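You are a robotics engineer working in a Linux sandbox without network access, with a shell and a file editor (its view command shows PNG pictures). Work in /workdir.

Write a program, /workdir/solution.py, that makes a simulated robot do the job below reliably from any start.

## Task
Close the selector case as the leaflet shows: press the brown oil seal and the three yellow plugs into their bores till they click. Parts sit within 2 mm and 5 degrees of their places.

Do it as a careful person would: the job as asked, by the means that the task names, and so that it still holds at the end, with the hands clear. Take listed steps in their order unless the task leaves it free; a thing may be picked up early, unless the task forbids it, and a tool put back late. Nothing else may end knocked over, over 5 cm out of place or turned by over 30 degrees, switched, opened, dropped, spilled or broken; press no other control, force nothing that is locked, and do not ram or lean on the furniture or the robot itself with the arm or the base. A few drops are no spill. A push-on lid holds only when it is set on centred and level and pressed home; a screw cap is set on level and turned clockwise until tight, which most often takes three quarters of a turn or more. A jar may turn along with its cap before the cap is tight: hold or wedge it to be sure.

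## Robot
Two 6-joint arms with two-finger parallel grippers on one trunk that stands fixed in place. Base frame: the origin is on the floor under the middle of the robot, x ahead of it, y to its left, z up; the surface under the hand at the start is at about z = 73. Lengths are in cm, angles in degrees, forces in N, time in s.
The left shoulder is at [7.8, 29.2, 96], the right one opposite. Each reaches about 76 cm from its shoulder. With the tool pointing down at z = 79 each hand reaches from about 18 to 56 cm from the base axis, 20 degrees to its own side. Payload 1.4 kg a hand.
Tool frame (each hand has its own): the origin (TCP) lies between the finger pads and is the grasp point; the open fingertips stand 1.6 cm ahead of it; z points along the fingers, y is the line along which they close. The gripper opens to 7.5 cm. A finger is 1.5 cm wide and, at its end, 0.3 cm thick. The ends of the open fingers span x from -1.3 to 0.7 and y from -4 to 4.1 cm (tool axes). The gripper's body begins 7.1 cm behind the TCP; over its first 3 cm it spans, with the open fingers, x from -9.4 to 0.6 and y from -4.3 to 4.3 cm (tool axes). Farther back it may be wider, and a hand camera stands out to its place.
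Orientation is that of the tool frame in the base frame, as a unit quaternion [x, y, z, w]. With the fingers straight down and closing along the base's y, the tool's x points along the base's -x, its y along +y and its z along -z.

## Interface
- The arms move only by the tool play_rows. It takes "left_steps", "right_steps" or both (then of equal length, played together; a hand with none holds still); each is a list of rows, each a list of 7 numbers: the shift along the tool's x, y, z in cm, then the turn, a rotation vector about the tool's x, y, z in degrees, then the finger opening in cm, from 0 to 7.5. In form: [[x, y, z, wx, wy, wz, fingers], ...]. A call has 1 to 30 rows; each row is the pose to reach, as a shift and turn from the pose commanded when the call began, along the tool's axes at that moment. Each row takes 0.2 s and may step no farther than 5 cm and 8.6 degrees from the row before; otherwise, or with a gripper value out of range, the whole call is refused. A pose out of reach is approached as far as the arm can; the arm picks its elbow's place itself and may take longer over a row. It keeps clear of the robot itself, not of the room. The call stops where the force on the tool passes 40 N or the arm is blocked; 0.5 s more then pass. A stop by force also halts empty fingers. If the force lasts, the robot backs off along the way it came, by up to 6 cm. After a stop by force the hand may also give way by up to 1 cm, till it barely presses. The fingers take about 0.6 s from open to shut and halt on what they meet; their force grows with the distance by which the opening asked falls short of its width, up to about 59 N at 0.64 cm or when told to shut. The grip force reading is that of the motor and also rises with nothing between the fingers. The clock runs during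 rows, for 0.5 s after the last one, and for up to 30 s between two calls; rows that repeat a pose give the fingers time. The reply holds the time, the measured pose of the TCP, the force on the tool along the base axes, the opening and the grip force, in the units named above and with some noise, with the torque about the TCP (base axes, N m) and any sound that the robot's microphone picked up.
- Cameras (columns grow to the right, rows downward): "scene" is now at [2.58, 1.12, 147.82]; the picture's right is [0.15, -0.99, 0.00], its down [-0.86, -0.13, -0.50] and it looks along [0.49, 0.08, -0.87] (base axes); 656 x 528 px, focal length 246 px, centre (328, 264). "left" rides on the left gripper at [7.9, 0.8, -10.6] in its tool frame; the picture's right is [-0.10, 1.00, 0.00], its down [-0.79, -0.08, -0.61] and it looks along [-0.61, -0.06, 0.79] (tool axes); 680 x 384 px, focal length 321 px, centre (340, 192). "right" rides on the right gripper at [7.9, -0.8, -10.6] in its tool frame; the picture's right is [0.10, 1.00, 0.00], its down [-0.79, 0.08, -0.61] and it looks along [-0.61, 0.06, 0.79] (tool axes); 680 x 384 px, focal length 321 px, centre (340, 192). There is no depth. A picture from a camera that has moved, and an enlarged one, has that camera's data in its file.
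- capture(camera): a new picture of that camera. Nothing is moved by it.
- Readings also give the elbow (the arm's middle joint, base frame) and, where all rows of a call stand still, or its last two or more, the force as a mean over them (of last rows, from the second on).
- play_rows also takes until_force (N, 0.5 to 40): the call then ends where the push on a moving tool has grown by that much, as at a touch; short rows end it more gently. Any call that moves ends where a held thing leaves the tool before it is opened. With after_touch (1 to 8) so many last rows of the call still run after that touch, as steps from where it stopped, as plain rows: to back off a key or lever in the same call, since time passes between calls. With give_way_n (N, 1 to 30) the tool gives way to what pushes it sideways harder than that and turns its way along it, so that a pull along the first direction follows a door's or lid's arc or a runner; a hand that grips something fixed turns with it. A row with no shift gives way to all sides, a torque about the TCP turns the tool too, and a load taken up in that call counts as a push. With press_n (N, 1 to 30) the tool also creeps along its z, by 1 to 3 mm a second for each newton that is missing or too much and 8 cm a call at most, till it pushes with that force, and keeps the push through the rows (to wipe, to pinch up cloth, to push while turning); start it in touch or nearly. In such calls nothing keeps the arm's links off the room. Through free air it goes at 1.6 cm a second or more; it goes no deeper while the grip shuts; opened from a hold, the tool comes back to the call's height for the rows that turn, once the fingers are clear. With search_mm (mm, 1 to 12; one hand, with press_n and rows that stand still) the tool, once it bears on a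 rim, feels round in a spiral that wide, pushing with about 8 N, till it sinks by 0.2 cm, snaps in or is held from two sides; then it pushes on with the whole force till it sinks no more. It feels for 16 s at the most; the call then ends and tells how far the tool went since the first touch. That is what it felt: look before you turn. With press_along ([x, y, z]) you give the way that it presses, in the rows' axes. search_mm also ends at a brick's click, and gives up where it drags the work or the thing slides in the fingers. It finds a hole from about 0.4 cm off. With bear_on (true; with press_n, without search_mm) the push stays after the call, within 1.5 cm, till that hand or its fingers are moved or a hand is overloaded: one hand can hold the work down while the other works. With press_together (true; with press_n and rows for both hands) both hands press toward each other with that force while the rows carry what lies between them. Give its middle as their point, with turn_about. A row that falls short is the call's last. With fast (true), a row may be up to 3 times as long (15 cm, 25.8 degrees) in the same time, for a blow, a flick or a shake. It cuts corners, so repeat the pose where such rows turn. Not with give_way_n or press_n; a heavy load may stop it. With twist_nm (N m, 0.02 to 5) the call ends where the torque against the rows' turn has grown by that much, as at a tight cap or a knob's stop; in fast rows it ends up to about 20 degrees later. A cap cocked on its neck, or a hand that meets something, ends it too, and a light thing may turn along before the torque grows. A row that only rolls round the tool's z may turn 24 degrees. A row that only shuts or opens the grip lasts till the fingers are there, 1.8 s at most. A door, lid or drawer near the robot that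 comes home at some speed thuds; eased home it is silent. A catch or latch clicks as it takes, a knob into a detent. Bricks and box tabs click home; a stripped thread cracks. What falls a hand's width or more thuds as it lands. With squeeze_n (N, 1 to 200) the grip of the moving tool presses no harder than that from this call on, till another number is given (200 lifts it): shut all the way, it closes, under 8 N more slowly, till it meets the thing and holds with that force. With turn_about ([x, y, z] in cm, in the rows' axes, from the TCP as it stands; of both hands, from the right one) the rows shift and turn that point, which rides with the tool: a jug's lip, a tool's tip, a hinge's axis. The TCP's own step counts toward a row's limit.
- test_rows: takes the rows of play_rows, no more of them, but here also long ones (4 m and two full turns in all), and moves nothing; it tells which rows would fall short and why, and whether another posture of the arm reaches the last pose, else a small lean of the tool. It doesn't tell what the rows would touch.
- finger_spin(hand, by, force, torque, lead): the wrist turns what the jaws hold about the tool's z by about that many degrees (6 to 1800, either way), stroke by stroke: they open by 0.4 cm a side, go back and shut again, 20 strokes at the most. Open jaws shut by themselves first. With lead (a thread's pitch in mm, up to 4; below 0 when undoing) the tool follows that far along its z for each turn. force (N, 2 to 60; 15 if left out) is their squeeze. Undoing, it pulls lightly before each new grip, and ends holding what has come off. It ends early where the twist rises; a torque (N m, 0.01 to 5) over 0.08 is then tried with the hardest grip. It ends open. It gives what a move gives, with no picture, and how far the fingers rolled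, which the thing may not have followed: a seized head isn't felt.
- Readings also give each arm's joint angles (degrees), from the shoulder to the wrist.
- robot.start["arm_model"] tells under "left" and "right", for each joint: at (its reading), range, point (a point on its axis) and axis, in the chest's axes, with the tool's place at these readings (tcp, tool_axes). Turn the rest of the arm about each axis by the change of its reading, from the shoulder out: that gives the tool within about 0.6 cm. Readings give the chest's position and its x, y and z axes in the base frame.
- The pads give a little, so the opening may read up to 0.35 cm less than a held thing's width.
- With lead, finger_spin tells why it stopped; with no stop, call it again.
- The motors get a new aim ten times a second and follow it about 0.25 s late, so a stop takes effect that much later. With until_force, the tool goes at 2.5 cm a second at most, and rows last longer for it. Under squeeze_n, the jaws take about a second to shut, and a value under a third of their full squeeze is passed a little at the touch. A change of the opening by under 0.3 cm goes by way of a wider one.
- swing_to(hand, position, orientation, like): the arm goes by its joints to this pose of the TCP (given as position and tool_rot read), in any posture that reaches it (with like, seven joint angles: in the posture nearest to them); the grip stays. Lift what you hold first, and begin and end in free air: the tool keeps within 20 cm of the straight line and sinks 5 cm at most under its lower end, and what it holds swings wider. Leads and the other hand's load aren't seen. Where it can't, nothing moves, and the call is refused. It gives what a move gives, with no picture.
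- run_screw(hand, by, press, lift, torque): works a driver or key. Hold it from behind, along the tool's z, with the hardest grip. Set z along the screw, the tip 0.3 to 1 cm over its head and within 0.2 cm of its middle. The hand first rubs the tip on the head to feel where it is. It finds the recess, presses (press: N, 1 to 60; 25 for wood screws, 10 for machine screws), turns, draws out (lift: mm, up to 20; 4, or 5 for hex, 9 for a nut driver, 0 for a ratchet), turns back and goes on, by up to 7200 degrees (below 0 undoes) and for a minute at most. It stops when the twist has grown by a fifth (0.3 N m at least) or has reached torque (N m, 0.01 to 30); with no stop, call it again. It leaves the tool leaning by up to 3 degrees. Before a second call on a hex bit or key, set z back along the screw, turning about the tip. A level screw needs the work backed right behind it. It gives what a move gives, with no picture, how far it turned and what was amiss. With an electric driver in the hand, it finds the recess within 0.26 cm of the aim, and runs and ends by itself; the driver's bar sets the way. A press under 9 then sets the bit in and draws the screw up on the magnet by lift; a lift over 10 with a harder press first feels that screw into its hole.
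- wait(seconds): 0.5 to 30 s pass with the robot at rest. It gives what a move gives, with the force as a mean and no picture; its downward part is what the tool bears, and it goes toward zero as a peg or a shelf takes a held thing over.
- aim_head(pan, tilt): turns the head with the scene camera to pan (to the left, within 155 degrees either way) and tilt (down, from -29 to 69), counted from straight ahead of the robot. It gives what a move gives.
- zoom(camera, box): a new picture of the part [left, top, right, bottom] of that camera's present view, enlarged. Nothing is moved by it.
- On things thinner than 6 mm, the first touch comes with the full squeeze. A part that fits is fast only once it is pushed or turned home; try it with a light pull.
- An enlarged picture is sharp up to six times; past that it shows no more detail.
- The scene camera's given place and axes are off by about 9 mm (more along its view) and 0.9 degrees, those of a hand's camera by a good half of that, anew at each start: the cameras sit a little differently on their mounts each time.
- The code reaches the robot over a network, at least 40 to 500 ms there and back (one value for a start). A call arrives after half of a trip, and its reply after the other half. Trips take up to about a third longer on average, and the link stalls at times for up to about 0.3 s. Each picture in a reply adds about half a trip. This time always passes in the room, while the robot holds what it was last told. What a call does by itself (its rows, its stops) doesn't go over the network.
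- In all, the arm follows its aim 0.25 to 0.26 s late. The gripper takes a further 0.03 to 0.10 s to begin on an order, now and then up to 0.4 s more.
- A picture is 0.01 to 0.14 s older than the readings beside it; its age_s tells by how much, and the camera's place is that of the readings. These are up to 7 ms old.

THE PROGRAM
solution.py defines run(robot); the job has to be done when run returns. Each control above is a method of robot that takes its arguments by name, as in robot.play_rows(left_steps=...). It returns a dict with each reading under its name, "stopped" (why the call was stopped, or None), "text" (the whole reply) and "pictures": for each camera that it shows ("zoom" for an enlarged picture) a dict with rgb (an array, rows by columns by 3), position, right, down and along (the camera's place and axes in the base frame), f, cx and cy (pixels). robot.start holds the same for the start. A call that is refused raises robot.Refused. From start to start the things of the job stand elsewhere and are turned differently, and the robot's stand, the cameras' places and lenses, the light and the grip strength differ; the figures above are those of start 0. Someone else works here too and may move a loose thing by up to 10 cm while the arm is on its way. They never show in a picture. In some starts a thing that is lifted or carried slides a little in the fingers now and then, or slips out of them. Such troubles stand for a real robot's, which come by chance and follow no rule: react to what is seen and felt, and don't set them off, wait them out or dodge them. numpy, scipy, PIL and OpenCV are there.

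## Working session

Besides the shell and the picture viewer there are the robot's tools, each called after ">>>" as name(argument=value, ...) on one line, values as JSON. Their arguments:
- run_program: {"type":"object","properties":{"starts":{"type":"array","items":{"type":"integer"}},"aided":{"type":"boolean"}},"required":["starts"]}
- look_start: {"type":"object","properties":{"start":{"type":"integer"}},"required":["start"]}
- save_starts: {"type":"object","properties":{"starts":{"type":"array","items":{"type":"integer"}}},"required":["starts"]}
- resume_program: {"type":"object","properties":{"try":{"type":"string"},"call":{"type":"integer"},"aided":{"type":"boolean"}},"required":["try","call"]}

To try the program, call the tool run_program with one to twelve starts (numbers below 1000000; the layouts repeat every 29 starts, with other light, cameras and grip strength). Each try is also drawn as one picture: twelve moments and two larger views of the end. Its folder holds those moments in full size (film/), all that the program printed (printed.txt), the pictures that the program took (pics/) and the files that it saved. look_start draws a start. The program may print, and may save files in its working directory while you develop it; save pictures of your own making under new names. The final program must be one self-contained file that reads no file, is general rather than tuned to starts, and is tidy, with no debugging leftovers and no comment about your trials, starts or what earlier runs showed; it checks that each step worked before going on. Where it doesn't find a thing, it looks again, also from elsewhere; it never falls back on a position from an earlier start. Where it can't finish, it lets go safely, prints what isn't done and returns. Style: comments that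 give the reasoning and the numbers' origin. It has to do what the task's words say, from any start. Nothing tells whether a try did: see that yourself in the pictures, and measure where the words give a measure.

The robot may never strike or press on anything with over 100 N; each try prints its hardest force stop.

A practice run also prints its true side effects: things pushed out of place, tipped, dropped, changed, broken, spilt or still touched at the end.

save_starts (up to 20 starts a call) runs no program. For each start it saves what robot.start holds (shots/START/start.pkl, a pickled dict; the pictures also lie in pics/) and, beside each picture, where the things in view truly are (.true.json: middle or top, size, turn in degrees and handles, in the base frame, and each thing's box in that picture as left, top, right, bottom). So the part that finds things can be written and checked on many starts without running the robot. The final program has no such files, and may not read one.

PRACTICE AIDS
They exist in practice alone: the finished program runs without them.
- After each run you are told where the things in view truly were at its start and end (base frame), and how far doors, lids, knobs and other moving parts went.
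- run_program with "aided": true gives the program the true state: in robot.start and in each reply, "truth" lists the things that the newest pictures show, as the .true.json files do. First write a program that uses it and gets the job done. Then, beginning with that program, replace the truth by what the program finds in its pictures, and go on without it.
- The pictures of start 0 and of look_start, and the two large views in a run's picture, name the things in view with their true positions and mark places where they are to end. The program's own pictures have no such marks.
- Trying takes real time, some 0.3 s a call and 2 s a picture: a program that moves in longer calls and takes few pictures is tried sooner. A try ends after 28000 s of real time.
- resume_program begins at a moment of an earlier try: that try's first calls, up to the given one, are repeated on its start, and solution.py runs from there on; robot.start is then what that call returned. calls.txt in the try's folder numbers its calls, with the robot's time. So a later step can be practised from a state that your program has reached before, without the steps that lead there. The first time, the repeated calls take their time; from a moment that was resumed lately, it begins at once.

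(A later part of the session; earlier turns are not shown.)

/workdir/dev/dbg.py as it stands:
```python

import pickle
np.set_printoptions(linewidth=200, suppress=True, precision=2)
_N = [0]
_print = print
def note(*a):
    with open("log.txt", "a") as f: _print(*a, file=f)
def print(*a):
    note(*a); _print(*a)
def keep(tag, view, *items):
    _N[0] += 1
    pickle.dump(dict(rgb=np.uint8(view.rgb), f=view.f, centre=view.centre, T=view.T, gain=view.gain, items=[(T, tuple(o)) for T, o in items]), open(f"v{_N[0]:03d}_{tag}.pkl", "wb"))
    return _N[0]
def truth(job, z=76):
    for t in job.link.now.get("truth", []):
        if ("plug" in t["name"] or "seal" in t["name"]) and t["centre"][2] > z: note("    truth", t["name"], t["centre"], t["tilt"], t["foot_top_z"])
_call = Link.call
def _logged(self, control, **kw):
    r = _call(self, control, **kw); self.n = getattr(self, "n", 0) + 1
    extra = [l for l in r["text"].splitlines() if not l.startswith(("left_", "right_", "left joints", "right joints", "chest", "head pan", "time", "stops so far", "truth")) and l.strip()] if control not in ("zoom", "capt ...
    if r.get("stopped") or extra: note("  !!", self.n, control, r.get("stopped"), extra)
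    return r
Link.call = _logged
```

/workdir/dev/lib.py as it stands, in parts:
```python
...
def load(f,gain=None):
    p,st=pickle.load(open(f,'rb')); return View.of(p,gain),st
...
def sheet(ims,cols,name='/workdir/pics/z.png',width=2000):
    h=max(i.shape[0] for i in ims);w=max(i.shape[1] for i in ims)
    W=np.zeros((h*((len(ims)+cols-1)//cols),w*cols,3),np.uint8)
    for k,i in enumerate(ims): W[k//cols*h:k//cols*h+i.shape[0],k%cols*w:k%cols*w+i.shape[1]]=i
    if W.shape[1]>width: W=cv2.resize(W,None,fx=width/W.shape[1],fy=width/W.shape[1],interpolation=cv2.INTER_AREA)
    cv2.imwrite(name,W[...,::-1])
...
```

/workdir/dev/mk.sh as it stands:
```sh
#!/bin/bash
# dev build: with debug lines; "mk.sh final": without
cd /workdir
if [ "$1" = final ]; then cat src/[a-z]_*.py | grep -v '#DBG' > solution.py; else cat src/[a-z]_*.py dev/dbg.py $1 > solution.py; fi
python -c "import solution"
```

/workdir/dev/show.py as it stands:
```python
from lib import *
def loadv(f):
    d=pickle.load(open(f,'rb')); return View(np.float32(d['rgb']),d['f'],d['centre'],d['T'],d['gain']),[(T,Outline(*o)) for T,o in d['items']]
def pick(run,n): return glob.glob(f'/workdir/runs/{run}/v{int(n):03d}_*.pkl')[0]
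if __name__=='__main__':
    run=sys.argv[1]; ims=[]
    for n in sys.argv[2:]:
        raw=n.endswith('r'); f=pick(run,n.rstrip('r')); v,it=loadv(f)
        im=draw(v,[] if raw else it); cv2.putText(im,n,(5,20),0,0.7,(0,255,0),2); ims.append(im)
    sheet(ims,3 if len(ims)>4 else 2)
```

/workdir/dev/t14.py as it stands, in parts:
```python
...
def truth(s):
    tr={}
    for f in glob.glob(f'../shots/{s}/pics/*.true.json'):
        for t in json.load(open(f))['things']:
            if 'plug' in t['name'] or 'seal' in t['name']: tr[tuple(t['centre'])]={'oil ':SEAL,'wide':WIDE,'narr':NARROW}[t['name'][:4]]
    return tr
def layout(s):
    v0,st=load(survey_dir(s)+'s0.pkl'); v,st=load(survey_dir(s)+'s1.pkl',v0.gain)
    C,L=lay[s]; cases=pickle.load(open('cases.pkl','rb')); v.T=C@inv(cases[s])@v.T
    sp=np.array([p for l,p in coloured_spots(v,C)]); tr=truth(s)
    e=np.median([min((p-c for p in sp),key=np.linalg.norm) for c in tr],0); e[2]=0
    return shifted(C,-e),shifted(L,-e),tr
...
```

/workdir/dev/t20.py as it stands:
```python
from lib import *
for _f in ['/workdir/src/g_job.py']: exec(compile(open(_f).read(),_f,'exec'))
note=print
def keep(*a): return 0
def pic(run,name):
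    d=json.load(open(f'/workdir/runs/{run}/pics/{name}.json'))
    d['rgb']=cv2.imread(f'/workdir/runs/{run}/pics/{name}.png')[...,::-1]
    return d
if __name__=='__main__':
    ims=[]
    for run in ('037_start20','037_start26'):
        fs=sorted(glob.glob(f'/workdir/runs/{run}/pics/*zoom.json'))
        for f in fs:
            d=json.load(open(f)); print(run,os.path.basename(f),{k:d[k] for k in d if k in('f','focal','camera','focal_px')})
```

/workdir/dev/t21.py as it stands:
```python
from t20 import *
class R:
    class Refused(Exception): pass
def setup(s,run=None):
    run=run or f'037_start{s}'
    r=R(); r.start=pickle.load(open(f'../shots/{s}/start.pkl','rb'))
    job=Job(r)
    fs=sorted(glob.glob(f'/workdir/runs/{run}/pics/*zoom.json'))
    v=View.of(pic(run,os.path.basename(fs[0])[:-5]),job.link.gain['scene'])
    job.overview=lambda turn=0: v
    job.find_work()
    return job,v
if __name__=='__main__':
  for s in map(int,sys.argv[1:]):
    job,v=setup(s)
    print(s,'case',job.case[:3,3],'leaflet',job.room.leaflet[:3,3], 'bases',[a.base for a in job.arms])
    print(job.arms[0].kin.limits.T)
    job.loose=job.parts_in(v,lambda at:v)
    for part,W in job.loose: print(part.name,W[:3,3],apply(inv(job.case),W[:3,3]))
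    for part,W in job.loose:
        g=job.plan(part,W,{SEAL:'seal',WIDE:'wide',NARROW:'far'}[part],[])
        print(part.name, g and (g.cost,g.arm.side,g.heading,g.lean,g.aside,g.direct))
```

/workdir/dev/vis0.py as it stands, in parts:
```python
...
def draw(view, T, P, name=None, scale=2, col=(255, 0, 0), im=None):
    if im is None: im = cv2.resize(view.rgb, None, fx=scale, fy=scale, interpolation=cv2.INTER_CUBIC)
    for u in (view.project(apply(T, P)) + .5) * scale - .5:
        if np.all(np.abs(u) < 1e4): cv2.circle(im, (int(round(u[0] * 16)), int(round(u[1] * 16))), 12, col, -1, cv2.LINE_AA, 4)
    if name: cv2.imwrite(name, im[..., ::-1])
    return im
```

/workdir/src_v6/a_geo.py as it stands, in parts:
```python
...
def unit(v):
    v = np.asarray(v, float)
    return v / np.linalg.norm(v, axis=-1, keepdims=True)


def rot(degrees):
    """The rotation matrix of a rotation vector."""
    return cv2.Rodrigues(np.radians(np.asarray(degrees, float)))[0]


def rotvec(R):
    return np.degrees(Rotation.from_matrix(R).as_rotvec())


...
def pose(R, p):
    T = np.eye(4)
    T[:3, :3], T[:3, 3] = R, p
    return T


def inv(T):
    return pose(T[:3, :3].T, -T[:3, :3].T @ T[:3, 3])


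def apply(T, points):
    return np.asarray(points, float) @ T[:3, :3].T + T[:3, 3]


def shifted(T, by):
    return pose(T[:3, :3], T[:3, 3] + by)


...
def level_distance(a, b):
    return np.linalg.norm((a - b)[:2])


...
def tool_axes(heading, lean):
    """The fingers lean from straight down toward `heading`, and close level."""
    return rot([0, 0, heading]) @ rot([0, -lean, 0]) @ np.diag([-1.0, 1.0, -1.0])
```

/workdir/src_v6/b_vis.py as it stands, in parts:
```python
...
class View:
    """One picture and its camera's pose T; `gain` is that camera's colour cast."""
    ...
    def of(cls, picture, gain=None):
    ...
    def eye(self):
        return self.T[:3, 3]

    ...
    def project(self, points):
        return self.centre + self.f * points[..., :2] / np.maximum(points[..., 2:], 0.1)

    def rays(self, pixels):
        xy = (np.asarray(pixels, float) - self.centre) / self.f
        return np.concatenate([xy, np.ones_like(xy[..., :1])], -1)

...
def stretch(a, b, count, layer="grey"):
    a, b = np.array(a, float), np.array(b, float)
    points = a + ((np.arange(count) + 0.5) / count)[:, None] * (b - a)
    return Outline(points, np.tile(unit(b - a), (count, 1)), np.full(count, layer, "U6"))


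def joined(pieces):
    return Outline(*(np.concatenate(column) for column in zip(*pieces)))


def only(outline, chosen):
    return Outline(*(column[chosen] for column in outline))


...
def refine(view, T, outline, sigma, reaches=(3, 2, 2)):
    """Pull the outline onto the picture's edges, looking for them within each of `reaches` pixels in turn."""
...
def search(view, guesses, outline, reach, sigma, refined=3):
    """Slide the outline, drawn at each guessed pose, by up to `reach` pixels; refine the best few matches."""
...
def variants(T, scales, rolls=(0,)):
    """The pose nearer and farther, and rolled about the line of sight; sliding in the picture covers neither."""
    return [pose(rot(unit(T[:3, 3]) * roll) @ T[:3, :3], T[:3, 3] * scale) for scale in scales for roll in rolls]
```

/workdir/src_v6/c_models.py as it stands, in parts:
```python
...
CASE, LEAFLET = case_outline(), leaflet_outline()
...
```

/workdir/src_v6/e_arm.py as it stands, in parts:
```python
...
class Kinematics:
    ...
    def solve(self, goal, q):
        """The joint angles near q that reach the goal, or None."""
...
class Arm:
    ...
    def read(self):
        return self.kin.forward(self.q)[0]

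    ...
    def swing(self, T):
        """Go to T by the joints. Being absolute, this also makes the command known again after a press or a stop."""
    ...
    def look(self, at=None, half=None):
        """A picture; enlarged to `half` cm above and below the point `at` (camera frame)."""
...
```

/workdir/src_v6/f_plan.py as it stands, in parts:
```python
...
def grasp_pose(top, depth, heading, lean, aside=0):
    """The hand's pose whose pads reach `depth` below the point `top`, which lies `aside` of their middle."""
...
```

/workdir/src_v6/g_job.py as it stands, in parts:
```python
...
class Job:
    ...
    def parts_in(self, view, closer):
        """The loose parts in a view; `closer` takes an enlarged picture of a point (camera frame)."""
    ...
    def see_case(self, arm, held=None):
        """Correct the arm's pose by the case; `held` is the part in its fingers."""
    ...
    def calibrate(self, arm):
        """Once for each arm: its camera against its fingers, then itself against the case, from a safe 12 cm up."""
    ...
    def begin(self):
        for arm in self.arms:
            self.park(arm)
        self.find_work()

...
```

View /workdir/pics/z.png

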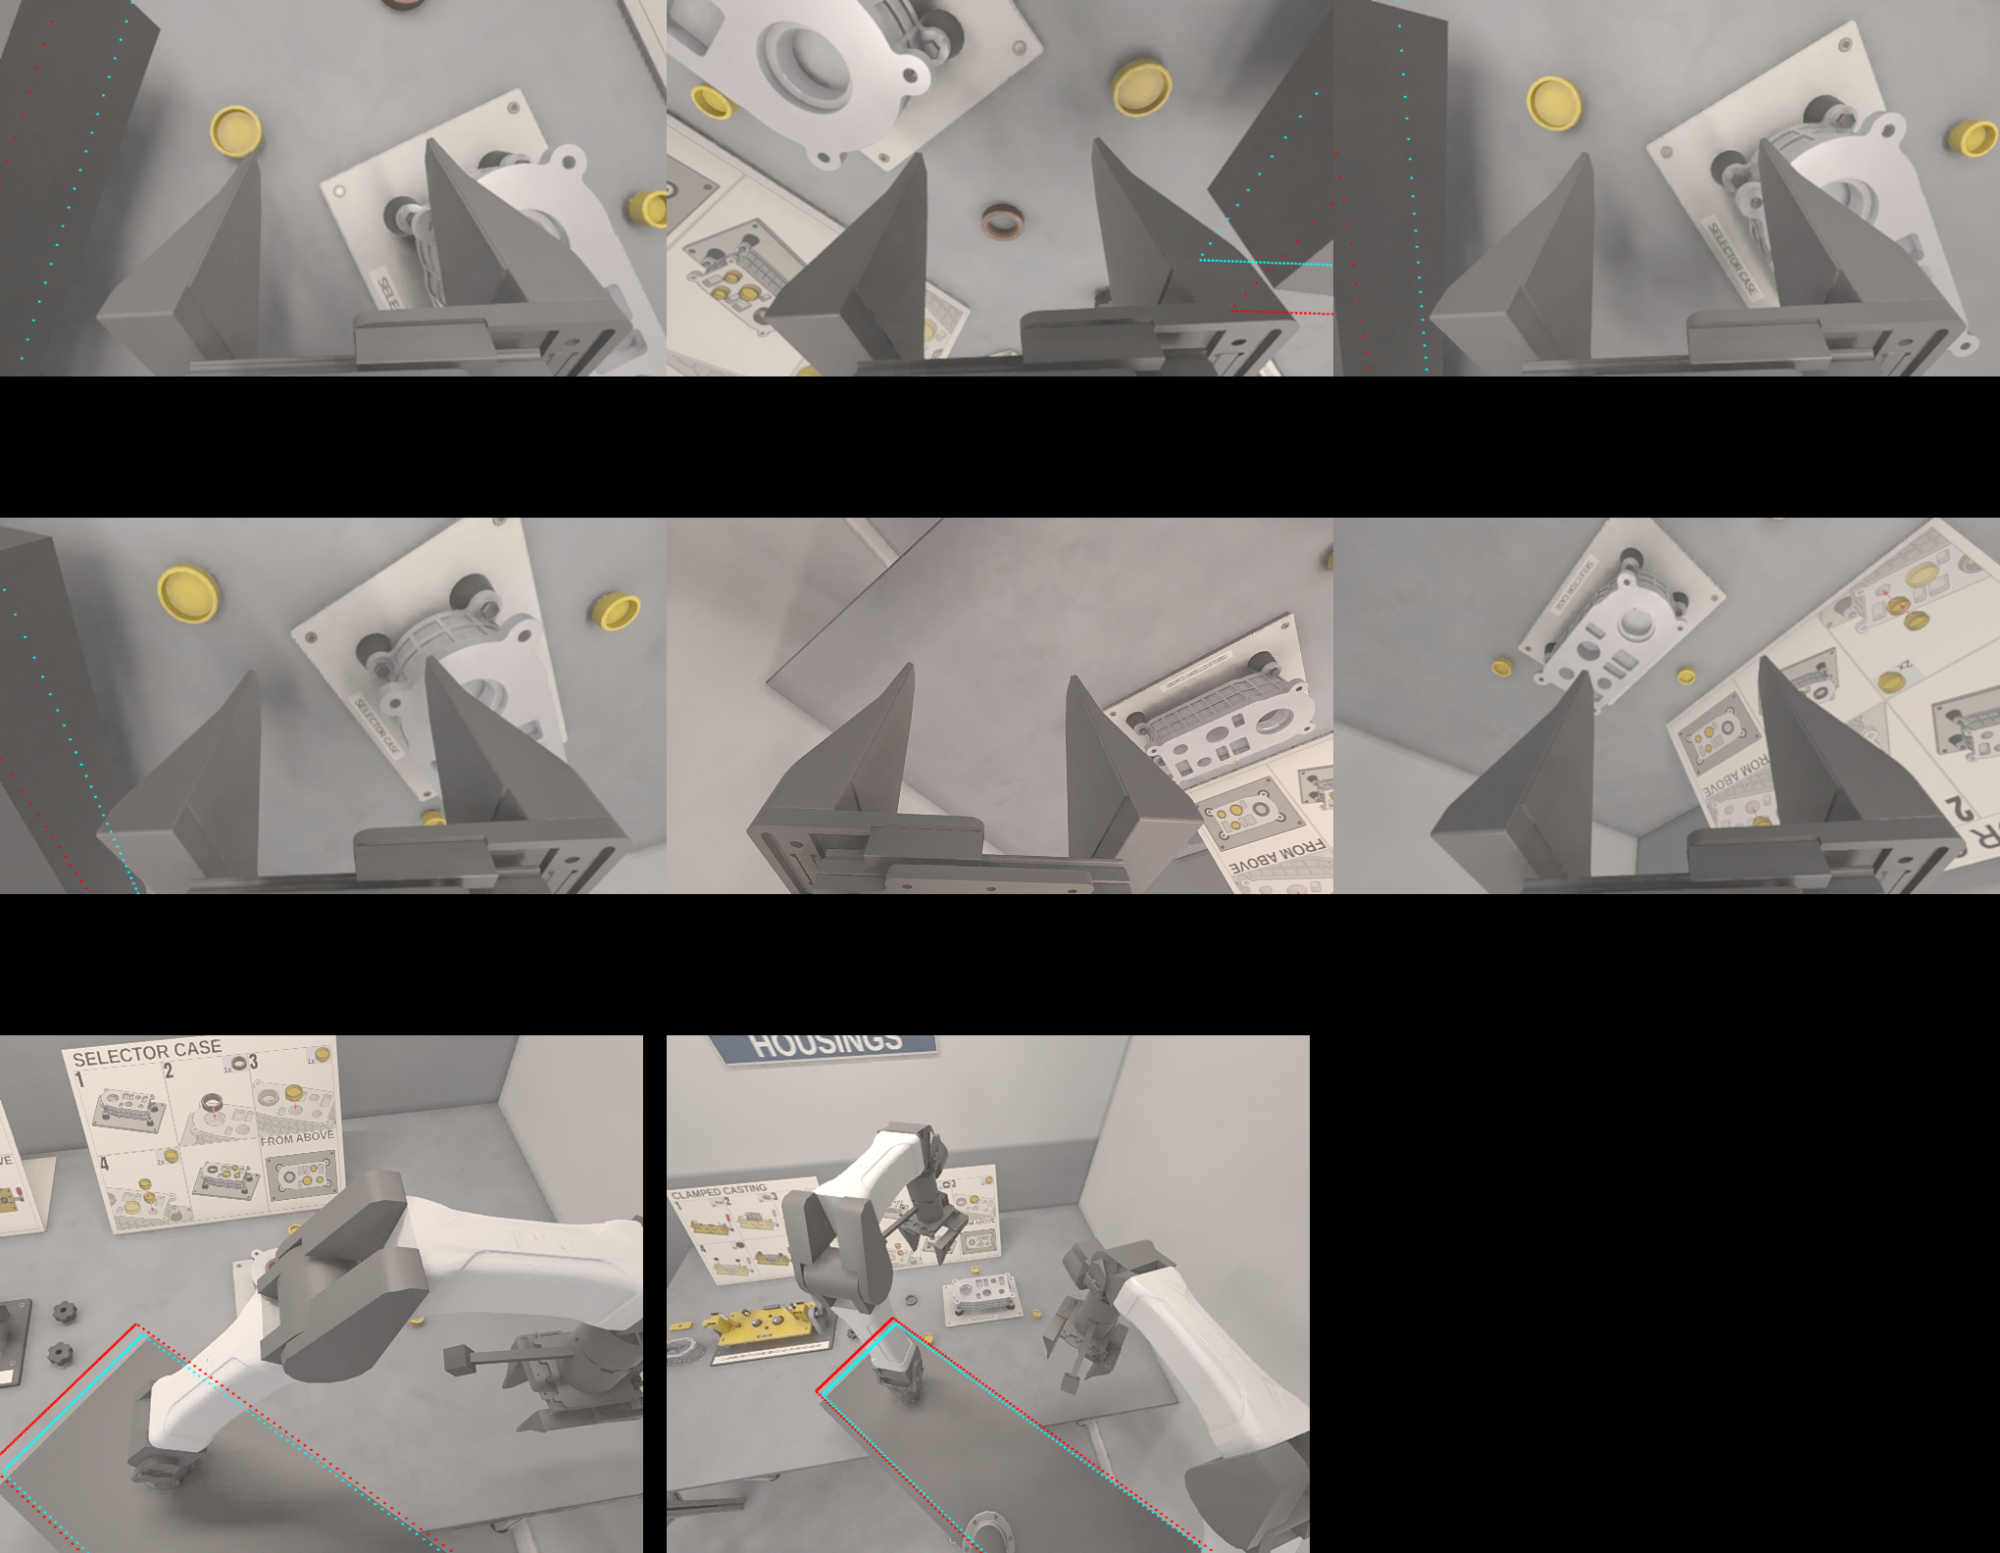

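```bash
cd /workdir/dev; cat > t23.py <<'EOF'
from t20 import *
C=pose(rot([0,0,-45]),[40.63,35.13,80.5])
vs={}
for n in ('014_left','037_left','028_left','033_left'):
    v=View.of(pic('039_start20',n)); T=inv(v.T)@C
    f=search(v,variants(T,(0.8,0.9,1,1.11,1.24),(-6,0,6)),CASE,100,(3,5)); f=refine(v,f.T,CASE,(1,2))
    T2=C@inv(f.T); print(n,f.share,T2[:3,3]-v.T[:3,3],rotvec(T2[:3,:3]@v.T[:3,:3].T))
    p=apply(inv(T2),[20,40,74.7]); print('   plug px',v.project(p))
    vs[n]=(v,T2)
def tri(obs,fit=True):
    A=np.zeros((3,3));b=np.zeros(3)
    for n,px in obs:
        v,T2=vs[n]; T=T2 if fit else v.T; d=unit(T[:3,:3]@v.rays(px)); M=np.eye(3)-np.outer(d,d); A+=M; b+=M@T[:3,3]
    return np.linalg.solve(A,b)
obs=[('014_left',(163,29.5)),('037_left',(552,193)),('028_left',(117,20.4)),('033_left',(53,20.4))]
print(tri(obs),tri(obs,False))
for k in range(4): print(tri(obs[:k]+obs[k+1:]))
v,T2=vs['037_left']; B=tri(obs)
for T in (T2,v.T):
    d=T[:3,:3]@v.rays((620,294)); print([T[:3,3]+d*(z-T[2,3])/d[2] for z in (84,85,86,87,88)])
for s in (20,26,0,5):
    st=pickle.load(open(f'../shots/{s}/start.pkl','rb')); print(st['chest position'])
EOF
python t23.py
```

```text
014_left 0.1248097412480974 [ 4.71 -0.26  4.31] [-7.74  9.34 -0.02]
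   plug px [279.61 117.6 ]
037_left 0.4951538137378846 [-0.02  1.13 -0.14] [ 1.55 -3.61  2.5 ]
   plug px [482.71  92.98]
028_left 0.21983914209115282 [-0.64  0.76  0.46] [-4.25 -0.27  3.19]
   plug px [241.44  99.17]
033_left 0.19469026548672566 [-1.02 -0.06  0.68] [ -8.03 -18.37   6.44]
   plug px [54.18 -1.39]
[19.81 42.29 84.61] [15.21 44.06 78.94]
[19.72 42.24 82.96]
[22.11 43.34 88.28]
[20.33 41.73 84.73]
[16.22 42.97 81.87]
[array([13.42, 45.71, 84.  ]), array([14.91, 44.41, 85.  ]), array([16.4 , 43.12, 86.  ]), array([17.89, 41.82, 87.  ]), array([19.38, 40.52, 88.  ])]
[array([12.28, 45.97, 84.  ]), array([13.86, 44.55, 85.  ]), array([15.45, 43.13, 86.  ]), array([17.03, 41.71, 87.  ]), array([18.62, 40.3 , 88.  ])]
[-0.0, 0.0, 96.01]
[0.01, -0.01, 95.99]
[-0.01, 0.01, 96.01]
[-0.01, -0.0, 95.98]
```

```bash
cd /workdir/dev; cat > x8.py <<'EOF'
import re
def run(robot):
    job = Job(robot)
    job.begin()
    arm = job.arms[0]
    job.calibrate(arm)
    # pictures of the shelf's corner with the case in view
    for k, (h, lean, p) in enumerate(((-60, 0, (30, 42, 100)), (-80, 10, (30, 46, 98)), (100, 0, (32, 36, 100)), (110, 10, (30, 30, 100)), (0, -15, (32, 40, 102)), (-50, -10, (33, 44, 96)))):
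        try:
            arm.swing(pose(tool_axes(h, lean), p))
            try: job.see_case(arm)
            except Trouble as e: print(k, e); continue
            keep("shelf", arm.look())
            print(k, "shift", arm.shift)
        except Trouble as e: print(k, e)
    arm.swing(pose(tool_axes(30, 0), (30, 40, 100)))
    def probe(tag, R, far, near, opening=5.4):
        far, near = np.array(far, float), np.array(near, float)
        poses = [pose(R, (30, 40, 100)), pose(R, far)] + [pose(R, far + (near - far) * k / 28) for k in range(1, 29)]
        steps = [inv(arm.command) @ T for T in poses]
        steps = [[*map(float, D[:3, 3]), *map(float, rotvec(D[:3, :3])), opening] for D in steps]
        t = robot.test_rows(left_steps=steps)["text"]
        m = re.search(r"\(row (\d+): ([^;]*)", t)
        if not m: note(tag, "all ok"); return
        k = int(m.group(1)) - 1
        note(tag, "first bad", k, poses[k][:3, 3], "last ok", poses[k - 1][:3, 3], m.group(2))
    for op in (7.5, 0.0):
        probe(f"down on top {op}", tool_axes(0, 0), (13, 42, 94), (13, 42, 87), op)
        probe(f"down on top2 {op}", tool_axes(0, 0), (13, 10, 94), (13, 10, 87), op)
    for h, lean in ((0, 0), (0, -10), (0, -20), (0, -30), (0, -40), (0, -50), (30, 0), (30, -20), (30, -40), (60, 0), (60, -20), (60, -40), (90, 0), (90, 25), (-30, -20), (-60, -20), (-60, -40), (-90, 0), (-90, 25), (0, 10), (0, 25)):
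        for y in (40, 10):
            T = grasp_pose(np.array([27, y, 74.7]), 0.68, h, lean); p = T[:3, 3]
            probe(f"h {h} lean {lean} y {y} dx {27 - p[0]:.2f}", T[:3, :3], p, p - [14, 0, 0])
    for h, lean in ((90, 0), (90, -20), (0, 0)):
        T = grasp_pose(np.array([10, 56, 74.7]), 0.68, h, lean); p = T[:3, 3]
        probe(f"end h {h} lean {lean} dy {56 - p[1]:.2f}", T[:3, :3], p, p - [0, 14, 0])
EOF
./mk.sh dev/x8.py
```

```text
(no output)
```

>>> run_program(starts=[20], aided=true)

```text
start 20: the program ran to its end; ended at 79 s after 93 calls; force stops 0; side effects: none; picture: runs/040_start20/film.png
truly, at the start (base frame, cm): oil seal middle [27.2, 54.1, 73.6], turned 16.0 degrees; wide bore plug middle [20.0, 40.0, 73.8], turned 0.0 degrees; narrow bore plug middle [48.6, 44.5, 73.8], turned 32.0 degrees; narrow bore plug middle [45.9, 18.6, 73.8], turned 134.0 degrees; leaflet middle [51.2, 62.7, 86.3], turned -45.0 degrees; star knob middle [8.6, 59.0, 74.0], turned -45.0 degrees
truly, at the end (base frame, cm): oil seal middle [27.2, 54.1, 73.6], turned 16.0 degrees; wide bore plug middle [20.0, 40.0, 73.8], turned 0.0 degrees; narrow bore plug middle [48.6, 44.5, 73.8], turned 32.0 degrees; narrow bore plug middle [45.9, 18.6, 73.8], turned 134.0 degrees; leaflet middle [51.2, 62.7, 86.3], turned -45.0 degrees; star knob middle [8.6, 59.0, 74.0], turned -45.0 degrees; star knob middle [13.9, 64.3, 74.0], turned -45.0 degrees
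0 shift [-0.38 -0.44  0.42]
1 shift [-0.42  0.26  0.56]
2 shift [0.02 0.1  0.52]
3 shift [ 0.12 -0.35  0.49]
4 a pose is out of the left arm's reach
5 shift [-0.39 -0.52  0.44]
```

```bash
cd /workdir/dev; grep -v '!!' ../runs/040_start20/log.txt | tail -62; python - <<'EOF'
from show import *
ims=[]
for f in sorted(glob.glob('/workdir/runs/040_start20/v*_shelf.pkl')):
    v,_=loadv(f); v.rgb=255*(v.rgb/255)**0.5
    items=[]
    for z in (86,80):
        box=[(16,-43,z),(16,43,z),(-6,43,z)]
        oo=joined([stretch(a,b,100) for a,b in zip(box,box[1:])])
        items.append((inv(v.T),only(oo,apply(inv(v.T),oo.points)[:,2]>1)))
    im=draw(v,items); cv2.putText(im,os.path.basename(f),(5,20),0,0.7,(0,255,0),2); ims.append(im)
sheet(ims,3,width=2040)
EOF
```

```text
  case 6 0.88 shift [-0.46  0.25  0.62] twist [-3.62  2.25 -1.68] elbow 98
  case 7 0.88 shift [-0.42  0.26  0.56] twist [-3.51  2.12 -1.64] elbow 98
1 shift [-0.42  0.26  0.56]
  case 9 0.87 shift [0.03 0.12 0.54] twist [ 3.24  0.37 -2.42] elbow 103
  case 10 0.86 shift [0.02 0.1  0.52] twist [ 3.32  0.29 -2.42] elbow 103
2 shift [0.02 0.1  0.52]
  case 12 0.93 shift [ 0.12 -0.33  0.51] twist [ 3.72  2.13 -2.72] elbow 103
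  case 13 0.93 shift [ 0.12 -0.35  0.49] twist [ 3.73  2.13 -2.8 ] elbow 103
3 shift [ 0.12 -0.35  0.49]
4 a pose is out of the left arm's reach
  case 15 0.86 shift [-0.37 -0.51  0.43] twist [-3.37 -1.02 -2.66] elbow 102
  case 16 0.86 shift [-0.39 -0.52  0.44] twist [-3.44 -1.01 -2.71] elbow 102
5 shift [-0.39 -0.52  0.44]
down on top 7.5 first bad 28 [13.   42.   87.25] last ok [13.  42.  87.5] the arm would meet the robot's body
down on top2 7.5 first bad 28 [13.   10.   87.25] last ok [13.  10.  87.5] the arm would meet the robot's body
down on top 0.0 first bad 28 [13.   42.   87.25] last ok [13.  42.  87.5] the arm would meet the robot's body
down on top2 0.0 first bad 28 [13.   10.   87.25] last ok [13.  10.  87.5] the arm would meet the robot's body
h 0 lean 0 y 40 dx 0.00 first bad 20 [17.5  40.   75.62] last ok [18.   40.   75.62] the arm would meet the robot's body
h 0 lean 0 y 10 dx 0.00 first bad 22 [16.5  10.   75.62] last ok [17.   10.   75.62] the arm would meet the robot's body
h 0 lean -10 y 40 dx 0.02 first bad 0 [ 30.  40. 100.] last ok [12.98 40.   75.68] joint 4 at its end (1 is at the shoulder)
h 0 lean -10 y 10 dx 0.02 first bad 0 [ 30.  40. 100.] last ok [12.98 10.   75.68] joint 4 at its end (1 is at the shoulder)
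h 0 lean -20 y 40 dx -0.27 first bad 0 [ 30.  40. 100.] last ok [13.27 40.   75.69] joint 4 at its end (1 is at the shoulder)
h 0 lean -20 y 10 dx -0.27 first bad 0 [ 30.  40. 100.] last ok [13.27 10.   75.69] joint 4 at its end (1 is at the shoulder)
h 0 lean -30 y 40 dx -0.54 first bad 0 [ 30.  40. 100.] last ok [13.54 40.   75.66] joint 4 at its end (1 is at the shoulder)
h 0 lean -30 y 10 dx -0.54 first bad 0 [ 30.  40. 100.] last ok [13.54 10.   75.66] joint 4 at its end (1 is at the shoulder)
h 0 lean -40 y 40 dx -0.80 first bad 0 [ 30.  40. 100.] last ok [13.8  40.   75.57] joint 4 at its end (1 is at the shoulder)
h 0 lean -40 y 10 dx -0.80 first bad 0 [ 30.  40. 100.] last ok [13.8  10.   75.57] joint 4 at its end (1 is at the shoulder)
h 0 lean -50 y 40 dx -1.03 first bad 0 [ 30.  40. 100.] last ok [14.03 40.   75.43] joint 4 at its end (1 is at the shoulder)
h 0 lean -50 y 10 dx -1.03 first bad 0 [ 30.  40. 100.] last ok [14.03 10.   75.43] joint 4 at its end (1 is at the shoulder)
h 30 lean 0 y 40 dx 0.00 first bad 18 [18.5  40.   75.62] last ok [19.   40.   75.62] the arm would meet the robot's body
h 30 lean 0 y 10 dx 0.00 first bad 16 [19.5  10.   75.62] last ok [20.   10.   75.62] the arm would meet the robot's body
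h 30 lean -20 y 40 dx -0.23 first bad 0 [ 30.  40. 100.] last ok [13.23 40.13 75.69] joint 4 at its end (1 is at the shoulder)
h 30 lean -20 y 10 dx -0.23 first bad 0 [ 30.  40. 100.] last ok [13.23 10.13 75.69] joint 4 at its end (1 is at the shoulder)
h 30 lean -40 y 40 dx -0.69 first bad 0 [ 30.  40. 100.] last ok [13.69 40.4  75.57] joint 4 at its end (1 is at the shoulder)
h 30 lean -40 y 10 dx -0.69 first bad 0 [ 30.  40. 100.] last ok [13.69 10.4  75.57] joint 4 at its end (1 is at the shoulder)
h 60 lean 0 y 40 dx 0.00 first bad 12 [21.5  40.   75.62] last ok [22.   40.   75.62] the arm would meet the robot's body
h 60 lean 0 y 10 dx 0.00 first bad 12 [21.5  10.   75.62] last ok [22.   10.   75.62] the arm would meet the robot's body
h 60 lean -20 y 40 dx -0.13 first bad 0 [ 30.  40. 100.] last ok [13.13 40.23 75.69] joint 4 at its end (1 is at the shoulder)
h 60 lean -20 y 10 dx -0.13 first bad 0 [ 30.  40. 100.] last ok [13.13 10.23 75.69] joint 4 at its end (1 is at the shoulder)
h 60 lean -40 y 40 dx -0.40 first bad 0 [ 30.  40. 100.] last ok [13.4  40.69 75.57] joint 4 at its end (1 is at the shoulder)
h 60 lean -40 y 10 dx -0.40 first bad 0 [ 30.  40. 100.] last ok [13.4  10.69 75.57] joint 4 at its end (1 is at the shoulder)
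h 90 lean 0 y 40 dx 0.00 first bad 11 [22.   40.   75.62] last ok [22.5  40.   75.62] the arm would meet the robot's body
h 90 lean 0 y 10 dx 0.00 first bad 1 [27.   10.   75.62] last ok [ 30.  40. 100.] joint 6 at its end (1 is at the shoulder)
h 90 lean 25 y 40 dx 0.00 first bad 11 [22.   39.73 75.74] last ok [22.5  39.73 75.74] the arm would meet the robot's body
h 90 lean 25 y 10 dx 0.00 first bad 1 [27.    9.73 75.74] last ok [ 30.  40. 100.] joint 6 at its end (1 is at the shoulder)
h -30 lean -20 y 40 dx -0.23 first bad 0 [ 30.  40. 100.] last ok [13.23 39.87 75.69] joint 4 at its end (1 is at the shoulder)
h -30 lean -20 y 10 dx -0.23 first bad 0 [ 30.  40. 100.] last ok [13.23  9.87 75.69] joint 4 at its end (1 is at the shoulder)
h -60 lean -20 y 40 dx -0.13 first bad 14 [20.63 39.77 75.69] last ok [21.13 39.77 75.69] the arm would meet the robot's body
h -60 lean -20 y 10 dx -0.13 first bad 14 [20.63  9.77 75.69] last ok [21.13  9.77 75.69] the arm would meet the robot's body
h -60 lean -40 y 40 dx -0.40 first bad 0 [ 30.  40. 100.] last ok [13.4  39.31 75.57] joint 4 at its end (1 is at the shoulder)
h -60 lean -40 y 10 dx -0.40 first bad 0 [ 30.  40. 100.] last ok [13.4   9.31 75.57] joint 4 at its end (1 is at the shoulder)
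h -90 lean 0 y 40 dx 0.00 first bad 11 [22.   40.   75.62] last ok [22.5  40.   75.62] the arm would meet the robot's body
h -90 lean 0 y 10 dx 0.00 first bad 11 [22.   10.   75.62] last ok [22.5  10.   75.62] the arm would meet the robot's body
h -90 lean 25 y 40 dx 0.00 first bad 0 [ 30.  40. 100.] last ok [13.   40.27 75.74] joint 4 at its end (1 is at the shoulder)
h -90 lean 25 y 10 dx 0.00 first bad 0 [ 30.  40. 100.] last ok [13.   10.27 75.74] joint 4 at its end (1 is at the shoulder)
h 0 lean 10 y 40 dx -0.02 first bad 1 [27.02 40.   75.68] last ok [ 30.  40. 100.] the arm would meet the robot's body
h 0 lean 10 y 10 dx -0.02 first bad 1 [27.02 10.   75.68] last ok [ 30.  40. 100.] the arm would meet the robot's body
h 0 lean 25 y 40 dx 0.27 first bad 1 [26.73 40.   75.74] last ok [ 30.  40. 100.] the arm would meet the robot's body
h 0 lean 25 y 10 dx 0.27 first bad 1 [26.73 10.   75.74] last ok [ 30.  40. 100.] the arm would meet the robot's body
end h 90 lean 0 dy 0.00 first bad 15 [10.   49.   75.62] last ok [10.   49.5  75.62] the arm would meet the robot's body
end h 90 lean -20 dy -0.27 first bad 29 [10.   42.27 75.69] last ok [10.   42.77 75.69] the arm would meet the robot's body
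end h 0 lean 0 dy 0.00 first bad 15 [10.   49.   75.62] last ok [10.   49.5  75.62] the arm would meet the robot's body
```

View /workdir/pics/z.png

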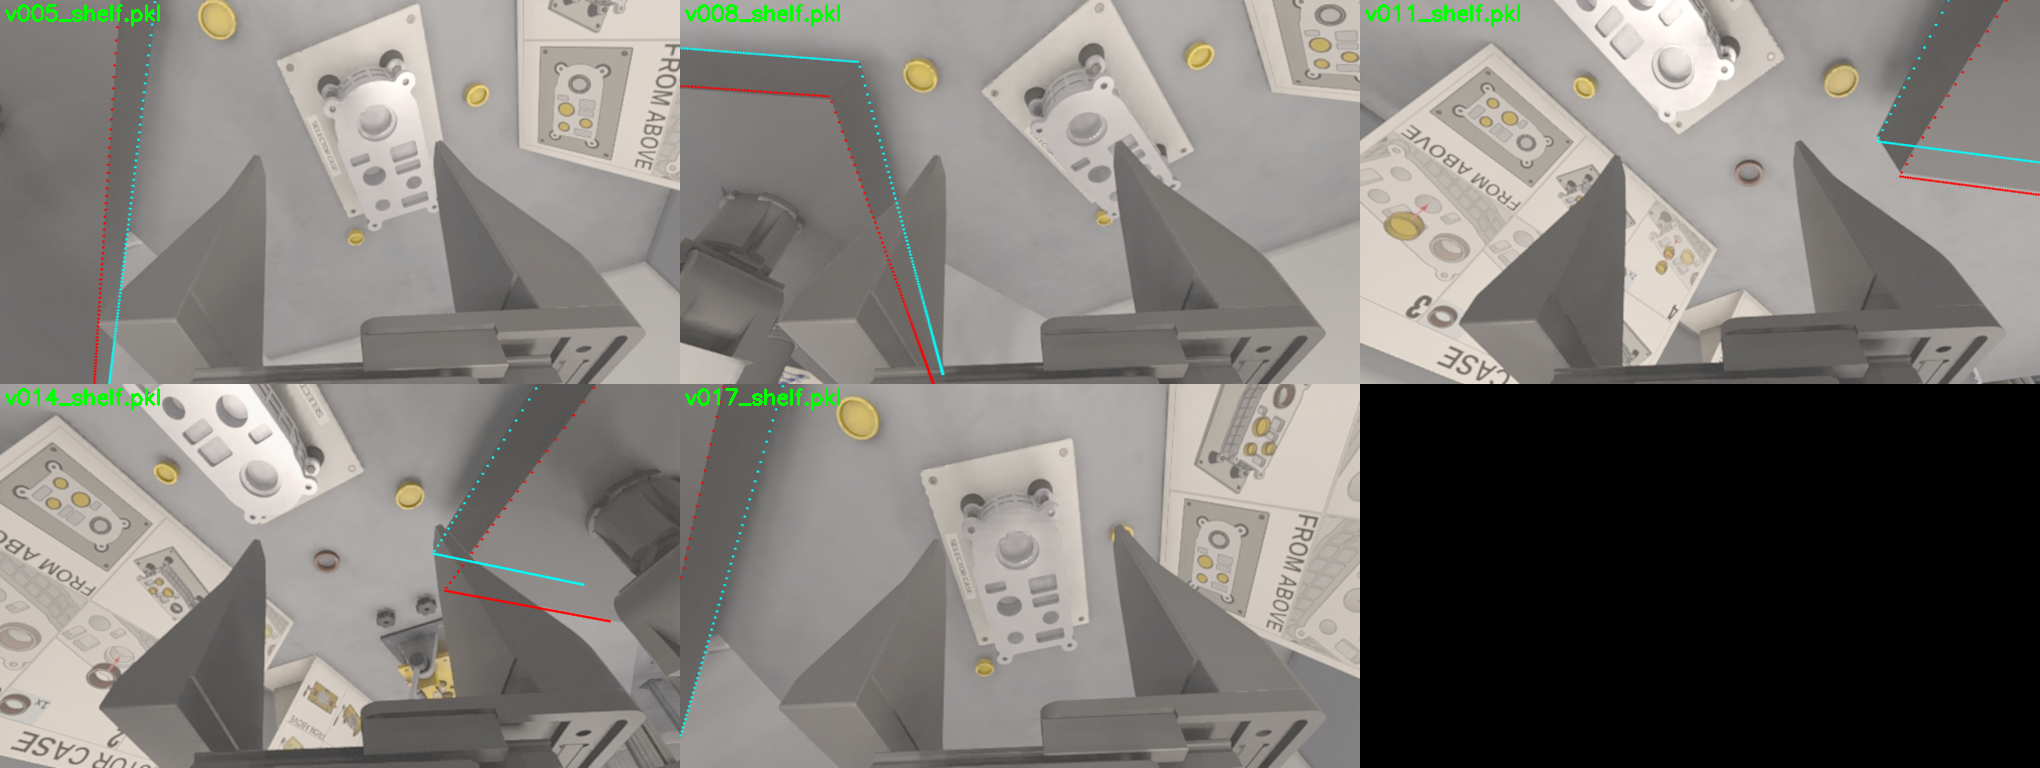

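```bash
cd /workdir/dev; ls ../runs/036_start177 | grep -v pkl; ls ../runs/036_start177/pics | head -5; python - <<'EOF'
import glob,re,numpy as np,os
np.set_printoptions(precision=1,suppress=True)
seen=set()
for f in sorted(glob.glob('/workdir/runs/0[23]*_start*/log.txt')):
    s=int(f.split('start')[1].split('/')[0])
    L=open(f).read().splitlines()
    groups=[];cur=[]
    for l in L:
        m=re.match(r'scene \d+ (oil seal|wide plug|narrow plug) [\d.]+ \[(.*?)\] in case \[(.*?)\]',l)
        if m: cur.append((m.group(1),np.array(m.group(2).split(),float)[:2],np.array(m.group(3).split(),float)[:2]))
        elif cur and not l.startswith(('scene','  !!')): groups.append(cur);cur=[]
    if not groups: continue
    first=groups[0]
    for g in groups[1:]:
        for n,p,c in g:
            olds=[(np.linalg.norm(c-c0),p0,c0) for n0,p0,c0 in first if n0==n]
            if olds:
                d,p0,c0=min(olds,key=lambda x:x[0])
                if 2<d<12 and (s,n) not in seen: seen.add((s,n)); print(f.split('/')[3],s%29,n,'%.1f'%d,'base',p0,'->',p,'case',c0,'->',c)
EOF
```

```text
calls.txt
film
film.png
log.txt
pics
printed.txt
solution.py
000_left.json
000_left.png
000_right.json
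000_right.png
000_scene.json
031_start117 1 oil seal 5.5 base [44.7 15.1] -> [40.3 18.4] case [-19.8  -9.4] -> [-23.  -13.8]
031_start148 3 narrow plug 5.7 base [31.1  0.7] -> [31.9 -5. ] case [  0.3 -21.3] -> [  6.  -20.5]
031_start60 2 wide plug 7.6 base [44.7  1.3] -> [43.  -6.1] case [  0.5 -13.6] -> [  7.9 -15.3]
031_start87 0 wide plug 5.9 base [50.1 20.6] -> [52.3 26.1] case [-19.4  -3.5] -> [-24.9  -1.3]
034_start146 1 narrow plug 9.2 base [41.3 -7.4] -> [ 42.5 -16.6] case [  3.9 -13.2] -> [ 13. -12.]
035_start121 5 narrow plug 2.0 base [ 56.8 -40. ] -> [ 56.7 -41.5] case [-11.5  12.6] -> [-9.6 13.3]
036_start148 3 wide plug 9.1 base [50.9 22.6] -> [60.  22.6] case [-21.1  -1.1] -> [-21.   8.]
036_start158 13 narrow plug 11.9 base [22.1 27.6] -> [33.7 24.4] case [ -2.4 -19.7] -> [  8.  -13.8]
036_start163 18 oil seal 9.1 base [66.8 27.8] -> [70.1 19.3] case [ 9.7 13. ] -> [17.9  9.2]
036_start206 3 narrow plug 4.5 base [32.5  0.2] -> [37.   0.8] case [  0.3 -21.2] -> [ -0.4 -16.8]
036_start68 10 oil seal 9.7 base [39.9 -3.5] -> [31.8  1.9] case [  4.3 -13.7] -> [ -1.1 -21.7]
```

```bash
cd /workdir/dev; nproc; cat > t24.py <<'EOF'
from t21 import *
import t14
note=lambda *a:None
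import t20; t20.note=note
out={}
for s in range(29):
    if s<20: C,L,tr=t14.layout(s); tr={c:p.name for c,p in tr.items()}
    else:
        job,v=setup(s); C,L=job.case,job.room.leaflet
        tr={c:p.name for c,p in t14.truth(s).items()}
        sp=[W[:3,3] for _,W in job.parts_in(v,lambda at:v)]
        es=[min((p-c for p in sp),key=np.linalg.norm) for c in tr]
        e=np.median([x for x in es if np.linalg.norm(x[:2])<4],0); e[2]=0
        C,L=shifted(C,-e),shifted(L,-e)
        for _,W in job.parts_in(v,lambda at:v):
            c=W[:3,3]-e
            if all(level_distance(c,np.array(k))>3 for k in tr): tr[tuple(c)]=_.name
    out[s]=(C,L,tr)
pickle.dump(out,open('lay29.pkl','wb'))
for s,(C,L,tr) in out.items():
    print(s,C[:2,3],'%.0f'%rotvec(C[:3,:3])[2],'leaf',(inv(C)@L)[:2,3],'%.0f'%rotvec((inv(C)@L)[:3,:3])[2],[(n[0],*map(int,np.round(apply(inv(C),c)[:2]))) for c,n in tr.items()])
EOF
python t24.py | tail -29
```

```text
2
0 [53.66  1.12] -90 leaf [-9.29 17.12] -5 [('o', -7, -20), ('w', -19, -4), ('n', 18, -2), ('n', 3, -16)]
1 [53.65 -3.88] -90 leaf [ 0.22 17.55] 1 [('o', -20, -10), ('w', 3, 13), ('n', 20, 0), ('n', 4, -13)]
2 [58.72  1.26] -89 leaf [-10.02  10.99] 7 [('o', -20, -8), ('w', 1, -14), ('n', -12, -12), ('n', -3, -18)]
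3 [53.64  0.98] -91 leaf [10.06 18.24] -3 [('o', -20, -9), ('w', -21, -1), ('n', 1, 12), ('n', 0, -21)]
4 [53.62 -3.94] -90 leaf [-2.3  16.66] -0 [('o', -13, -17), ('w', -20, 11), ('n', 25, 1), ('n', 17, -11)]
5 [ 38.78 -37.21] -134 leaf [10.96 18.51] 2 [('o', -13, -17), ('w', 3, -18), ('n', 3, 11), ('n', -11, 13)]
6 [53.59 -8.91] -90 leaf [-3.3  10.07] 5 [('o', -2, -18), ('w', -24, -2), ('n', 25, -1), ('n', 16, 3)]
7 [53.61 -3.8 ] -88 leaf [ 9.73 14.28] -2 [('o', -27, -10), ('w', -20, 12), ('n', 16, 1), ('n', 27, -1)]
8 [53.64  1.14] -90 leaf [ 6.71 14.99] -8 [('o', 7, -15), ('w', -17, -15), ('n', 16, 1), ('n', 14, -18)]
9 [53.6   1.03] -90 leaf [-2.36 18.02] -1 [('o', -8, -15), ('w', -20, -3), ('n', 7, -13), ('n', -19, 4)]
10 [53.87  0.74] -91 leaf [-7.6 13.9] 12 [('o', 4, -14), ('w', -19, -19), ('n', 7, -22), ('n', 15, 2)]
11 [53.62 -3.95] -90 leaf [ 5.26 18.15] -4 [('o', -28, 2), ('w', -21, -1), ('n', -17, -9), ('n', 8, -16)]
12 [53.59  1.17] -90 leaf [-12.43  17.94] 1 [('o', -10, -14), ('w', -17, -4), ('n', 23, 7), ('n', 26, -6)]
13 [37.04 38.74] -45 leaf [ 2.93 15.8 ] 3 [('o', 15, -4), ('w', -7, 10), ('n', -2, -19), ('n', 22, 5)]
14 [ 38.75 -37.09] -134 leaf [-4.23 16.44] 0 [('o', -18, -6), ('w', -14, -17), ('n', 18, 3), ('n', 12, 11)]
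15 [53.74 -3.77] -89 leaf [ 3.49 13.41] -8 [('o', -23, -9), ('w', -28, 16), ('n', 15, -9), ('n', -2, -17)]
16 [53.64 -3.85] -90 leaf [-5.32 10.49] 2 [('o', -15, -12), ('w', -2, -13), ('n', 18, 1), ('n', -1, -19)]
17 [ 42.21 -40.52] -134 leaf [ 7.07 16.91] -1 [('o', -10, -22), ('w', -20, -6), ('n', 13, 11), ('n', 0, -15)]
18 [51.16 24.6 ] -44 leaf [-2.43 18.53] -0 [('o', 10, 13), ('w', -1, -13), ('n', 13, -13), ('n', 21, 0)]
19 [53.83  0.99] -91 leaf [-4.06 10.65] -1 [('o', -10, -17), ('w', -18, -11), ('n', 8, -15), ('n', 20, -1)]
20 [40.65 35.03] -45 leaf [-12.09  17.82] 0 [('o', -23, 4), ('w', -18, -11), ('n', -1, 12), ('n', 15, -8)]
21 [53.6  -8.96] -90 leaf [ 5.15 16.56] 5 [('o', -20, -2), ('w', -28, 3), ('n', 16, -6), ('n', -9, -11)]
22 [53.48 -4.21] -91 leaf [ 7.35 18.67] -2 [('o', -26, 3), ('w', -11, -21), ('n', 26, 1), ('n', 23, 12)]
23 [53.26  0.91] -91 leaf [ 6.44 17.24] 3 [('o', 18, 1), ('w', -16, -12), ('n', 19, 11), ('n', -19, -3)]
24 [53.62  1.23] -89 leaf [11.6  17.41] 6 [('o', 4, -16), ('w', -24, 12), ('n', 26, -4), ('n', -4, -12)]
25 [53.51  1.16] -90 leaf [ 8.99 13.48] -17 [('o', -8, -15), ('w', 8, -10), ('n', -15, -2), ('n', 18, -3)]
26 [40.61 35.26] -44 leaf [-1.98 18.85] -5 [('o', -7, 12), ('w', -16, -11), ('n', 15, -5), ('n', -3, -20)]
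27 [53.64  1.18] -90 leaf [ 5.6  15.14] -2 [('o', -11, -14), ('w', -17, -7), ('n', 21, -8), ('n', 0, -15)]
28 [53.54 -4.01] -90 leaf [ 4.86 10.79] -8 [('o', -8, -15), ('w', -18, -4), ('n', 2, -14), ('n', -16, -9)]
```

```bash
cd /workdir; cat dev/ed2.py; grep -n "DBG" src/f_*.py src/g_*.py | cut -c1-220; ls src
```

```text
def edit(p, pairs):
    s=open(p).read()
    for a,b in pairs:
        if isinstance(a,tuple): a=s[s.index(a[0]):s.index(a[1])]
        assert s.count(a)==1,(p,a,s.count(a))
        s=s.replace(a,b)
    open(p,'w').write(s)
src/g_job.py:62:        note("leaflet %.2f" % fit.share, (inv(self.case) @ fit.T)[:3, 3], "case", self.case[:3, 3], rotvec(self.case[:3, :3])) #DBG
src/g_job.py:77:                n = keep("scene", near, (fit.T, part_outline(part, fit.T))) #DBG
src/g_job.py:82:                    note("scene", n, part.name, "%.2f" % fit.share, seen, "in case", apply(inv(self.case), top)) #DBG
src/g_job.py:139:            n = keep("case", view, (fit.T, CASE)) #DBG
src/g_job.py:143:                note("  case", n, "%.2f" % fit.share, "shift", arm.shift, "twist", rotvec(arm.twist), "elbow %.0f" % arm.q[2]) #DBG
src/g_job.py:147:            else: note("WARN case", n, "%.2f" % fit.share) #DBG
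src/g_job.py:161:            n = keep("part", view, (fit.T, part_outline(part, fit.T, sunk))) #DBG
src/g_job.py:162:            note("  part", n, "%.2f" % fit.share, (view.T @ fit.T)[:3, 3], np.degrees((view.T @ fit.T)[:2, 2]), "in tool", (arm.mount @ fit.T)[:3, 3], np.degrees((arm.mount @ fit.T)[:3, 2])) #DBG
src/g_job.py:168:            note("WARN part", n, "%.2f" % fit.share) #DBG
src/g_job.py:180:        note("  offset", foot - mouth, "tilt %.1f" % angle_between(W[:3, 2], UP), "clicks", self.link.clicks, "F", self.link.now["left_ft_force"], self.link.now["right_ft_force"]) #DBG
src/g_job.py:261:                    bgap = gap #DBG
src/g_job.py:262:        if chosen: note("plan", chosen.arm.side, "h %.0f lean %d aside %.1f" % chosen[4:7], "direct" * int(chosen.direct), "cost %.1f gap %.1f elbow %.0f" % (chosen.cost, bgap, chosen.arm.joints_for(chos
src/g_job.py:306:            note("  grasp err", miss, "F", arm.reading("ft_force"), "elbow %.0f" % arm.q[2]) #DBG
src/g_job.py:315:        note("  width", arm.reading("width"), arm.reading("finger_force")) #DBG
src/g_job.py:338:        note("put down", top, heading, least) #DBG
src/g_job.py:379:                note(" press", force) #DBG
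src/g_job.py:386:            truth(self) #DBG
src/g_job.py:413:        note("  proud %.2f" % (top[2] - seat[2, 3])); truth(self) #DBG
src/g_job.py:433:            note("  rim err", miss) #DBG
src/g_job.py:436:        note(" rim press", force) #DBG
src/g_job.py:438:        keep("rim", arm.look((inv(arm.T @ arm.mount) @ upright(top))[:3, 3], 3)); note("F", arm.reading("ft_force")) #DBG
src/g_job.py:484:                truth(self, 0) #DBG
src/g_job.py:502:            note("==", part.name, bore, "t=%.0f" % job.link.now["time"]) #DBG
src/g_job.py:512:    note("END", list(job.fitted), "t=%.0f" % job.link.now["time"]) #DBG
a_geo.py
b_vis.py
c_models.py
d_find.py
e_arm.py
f_plan.py
g_job.py
```

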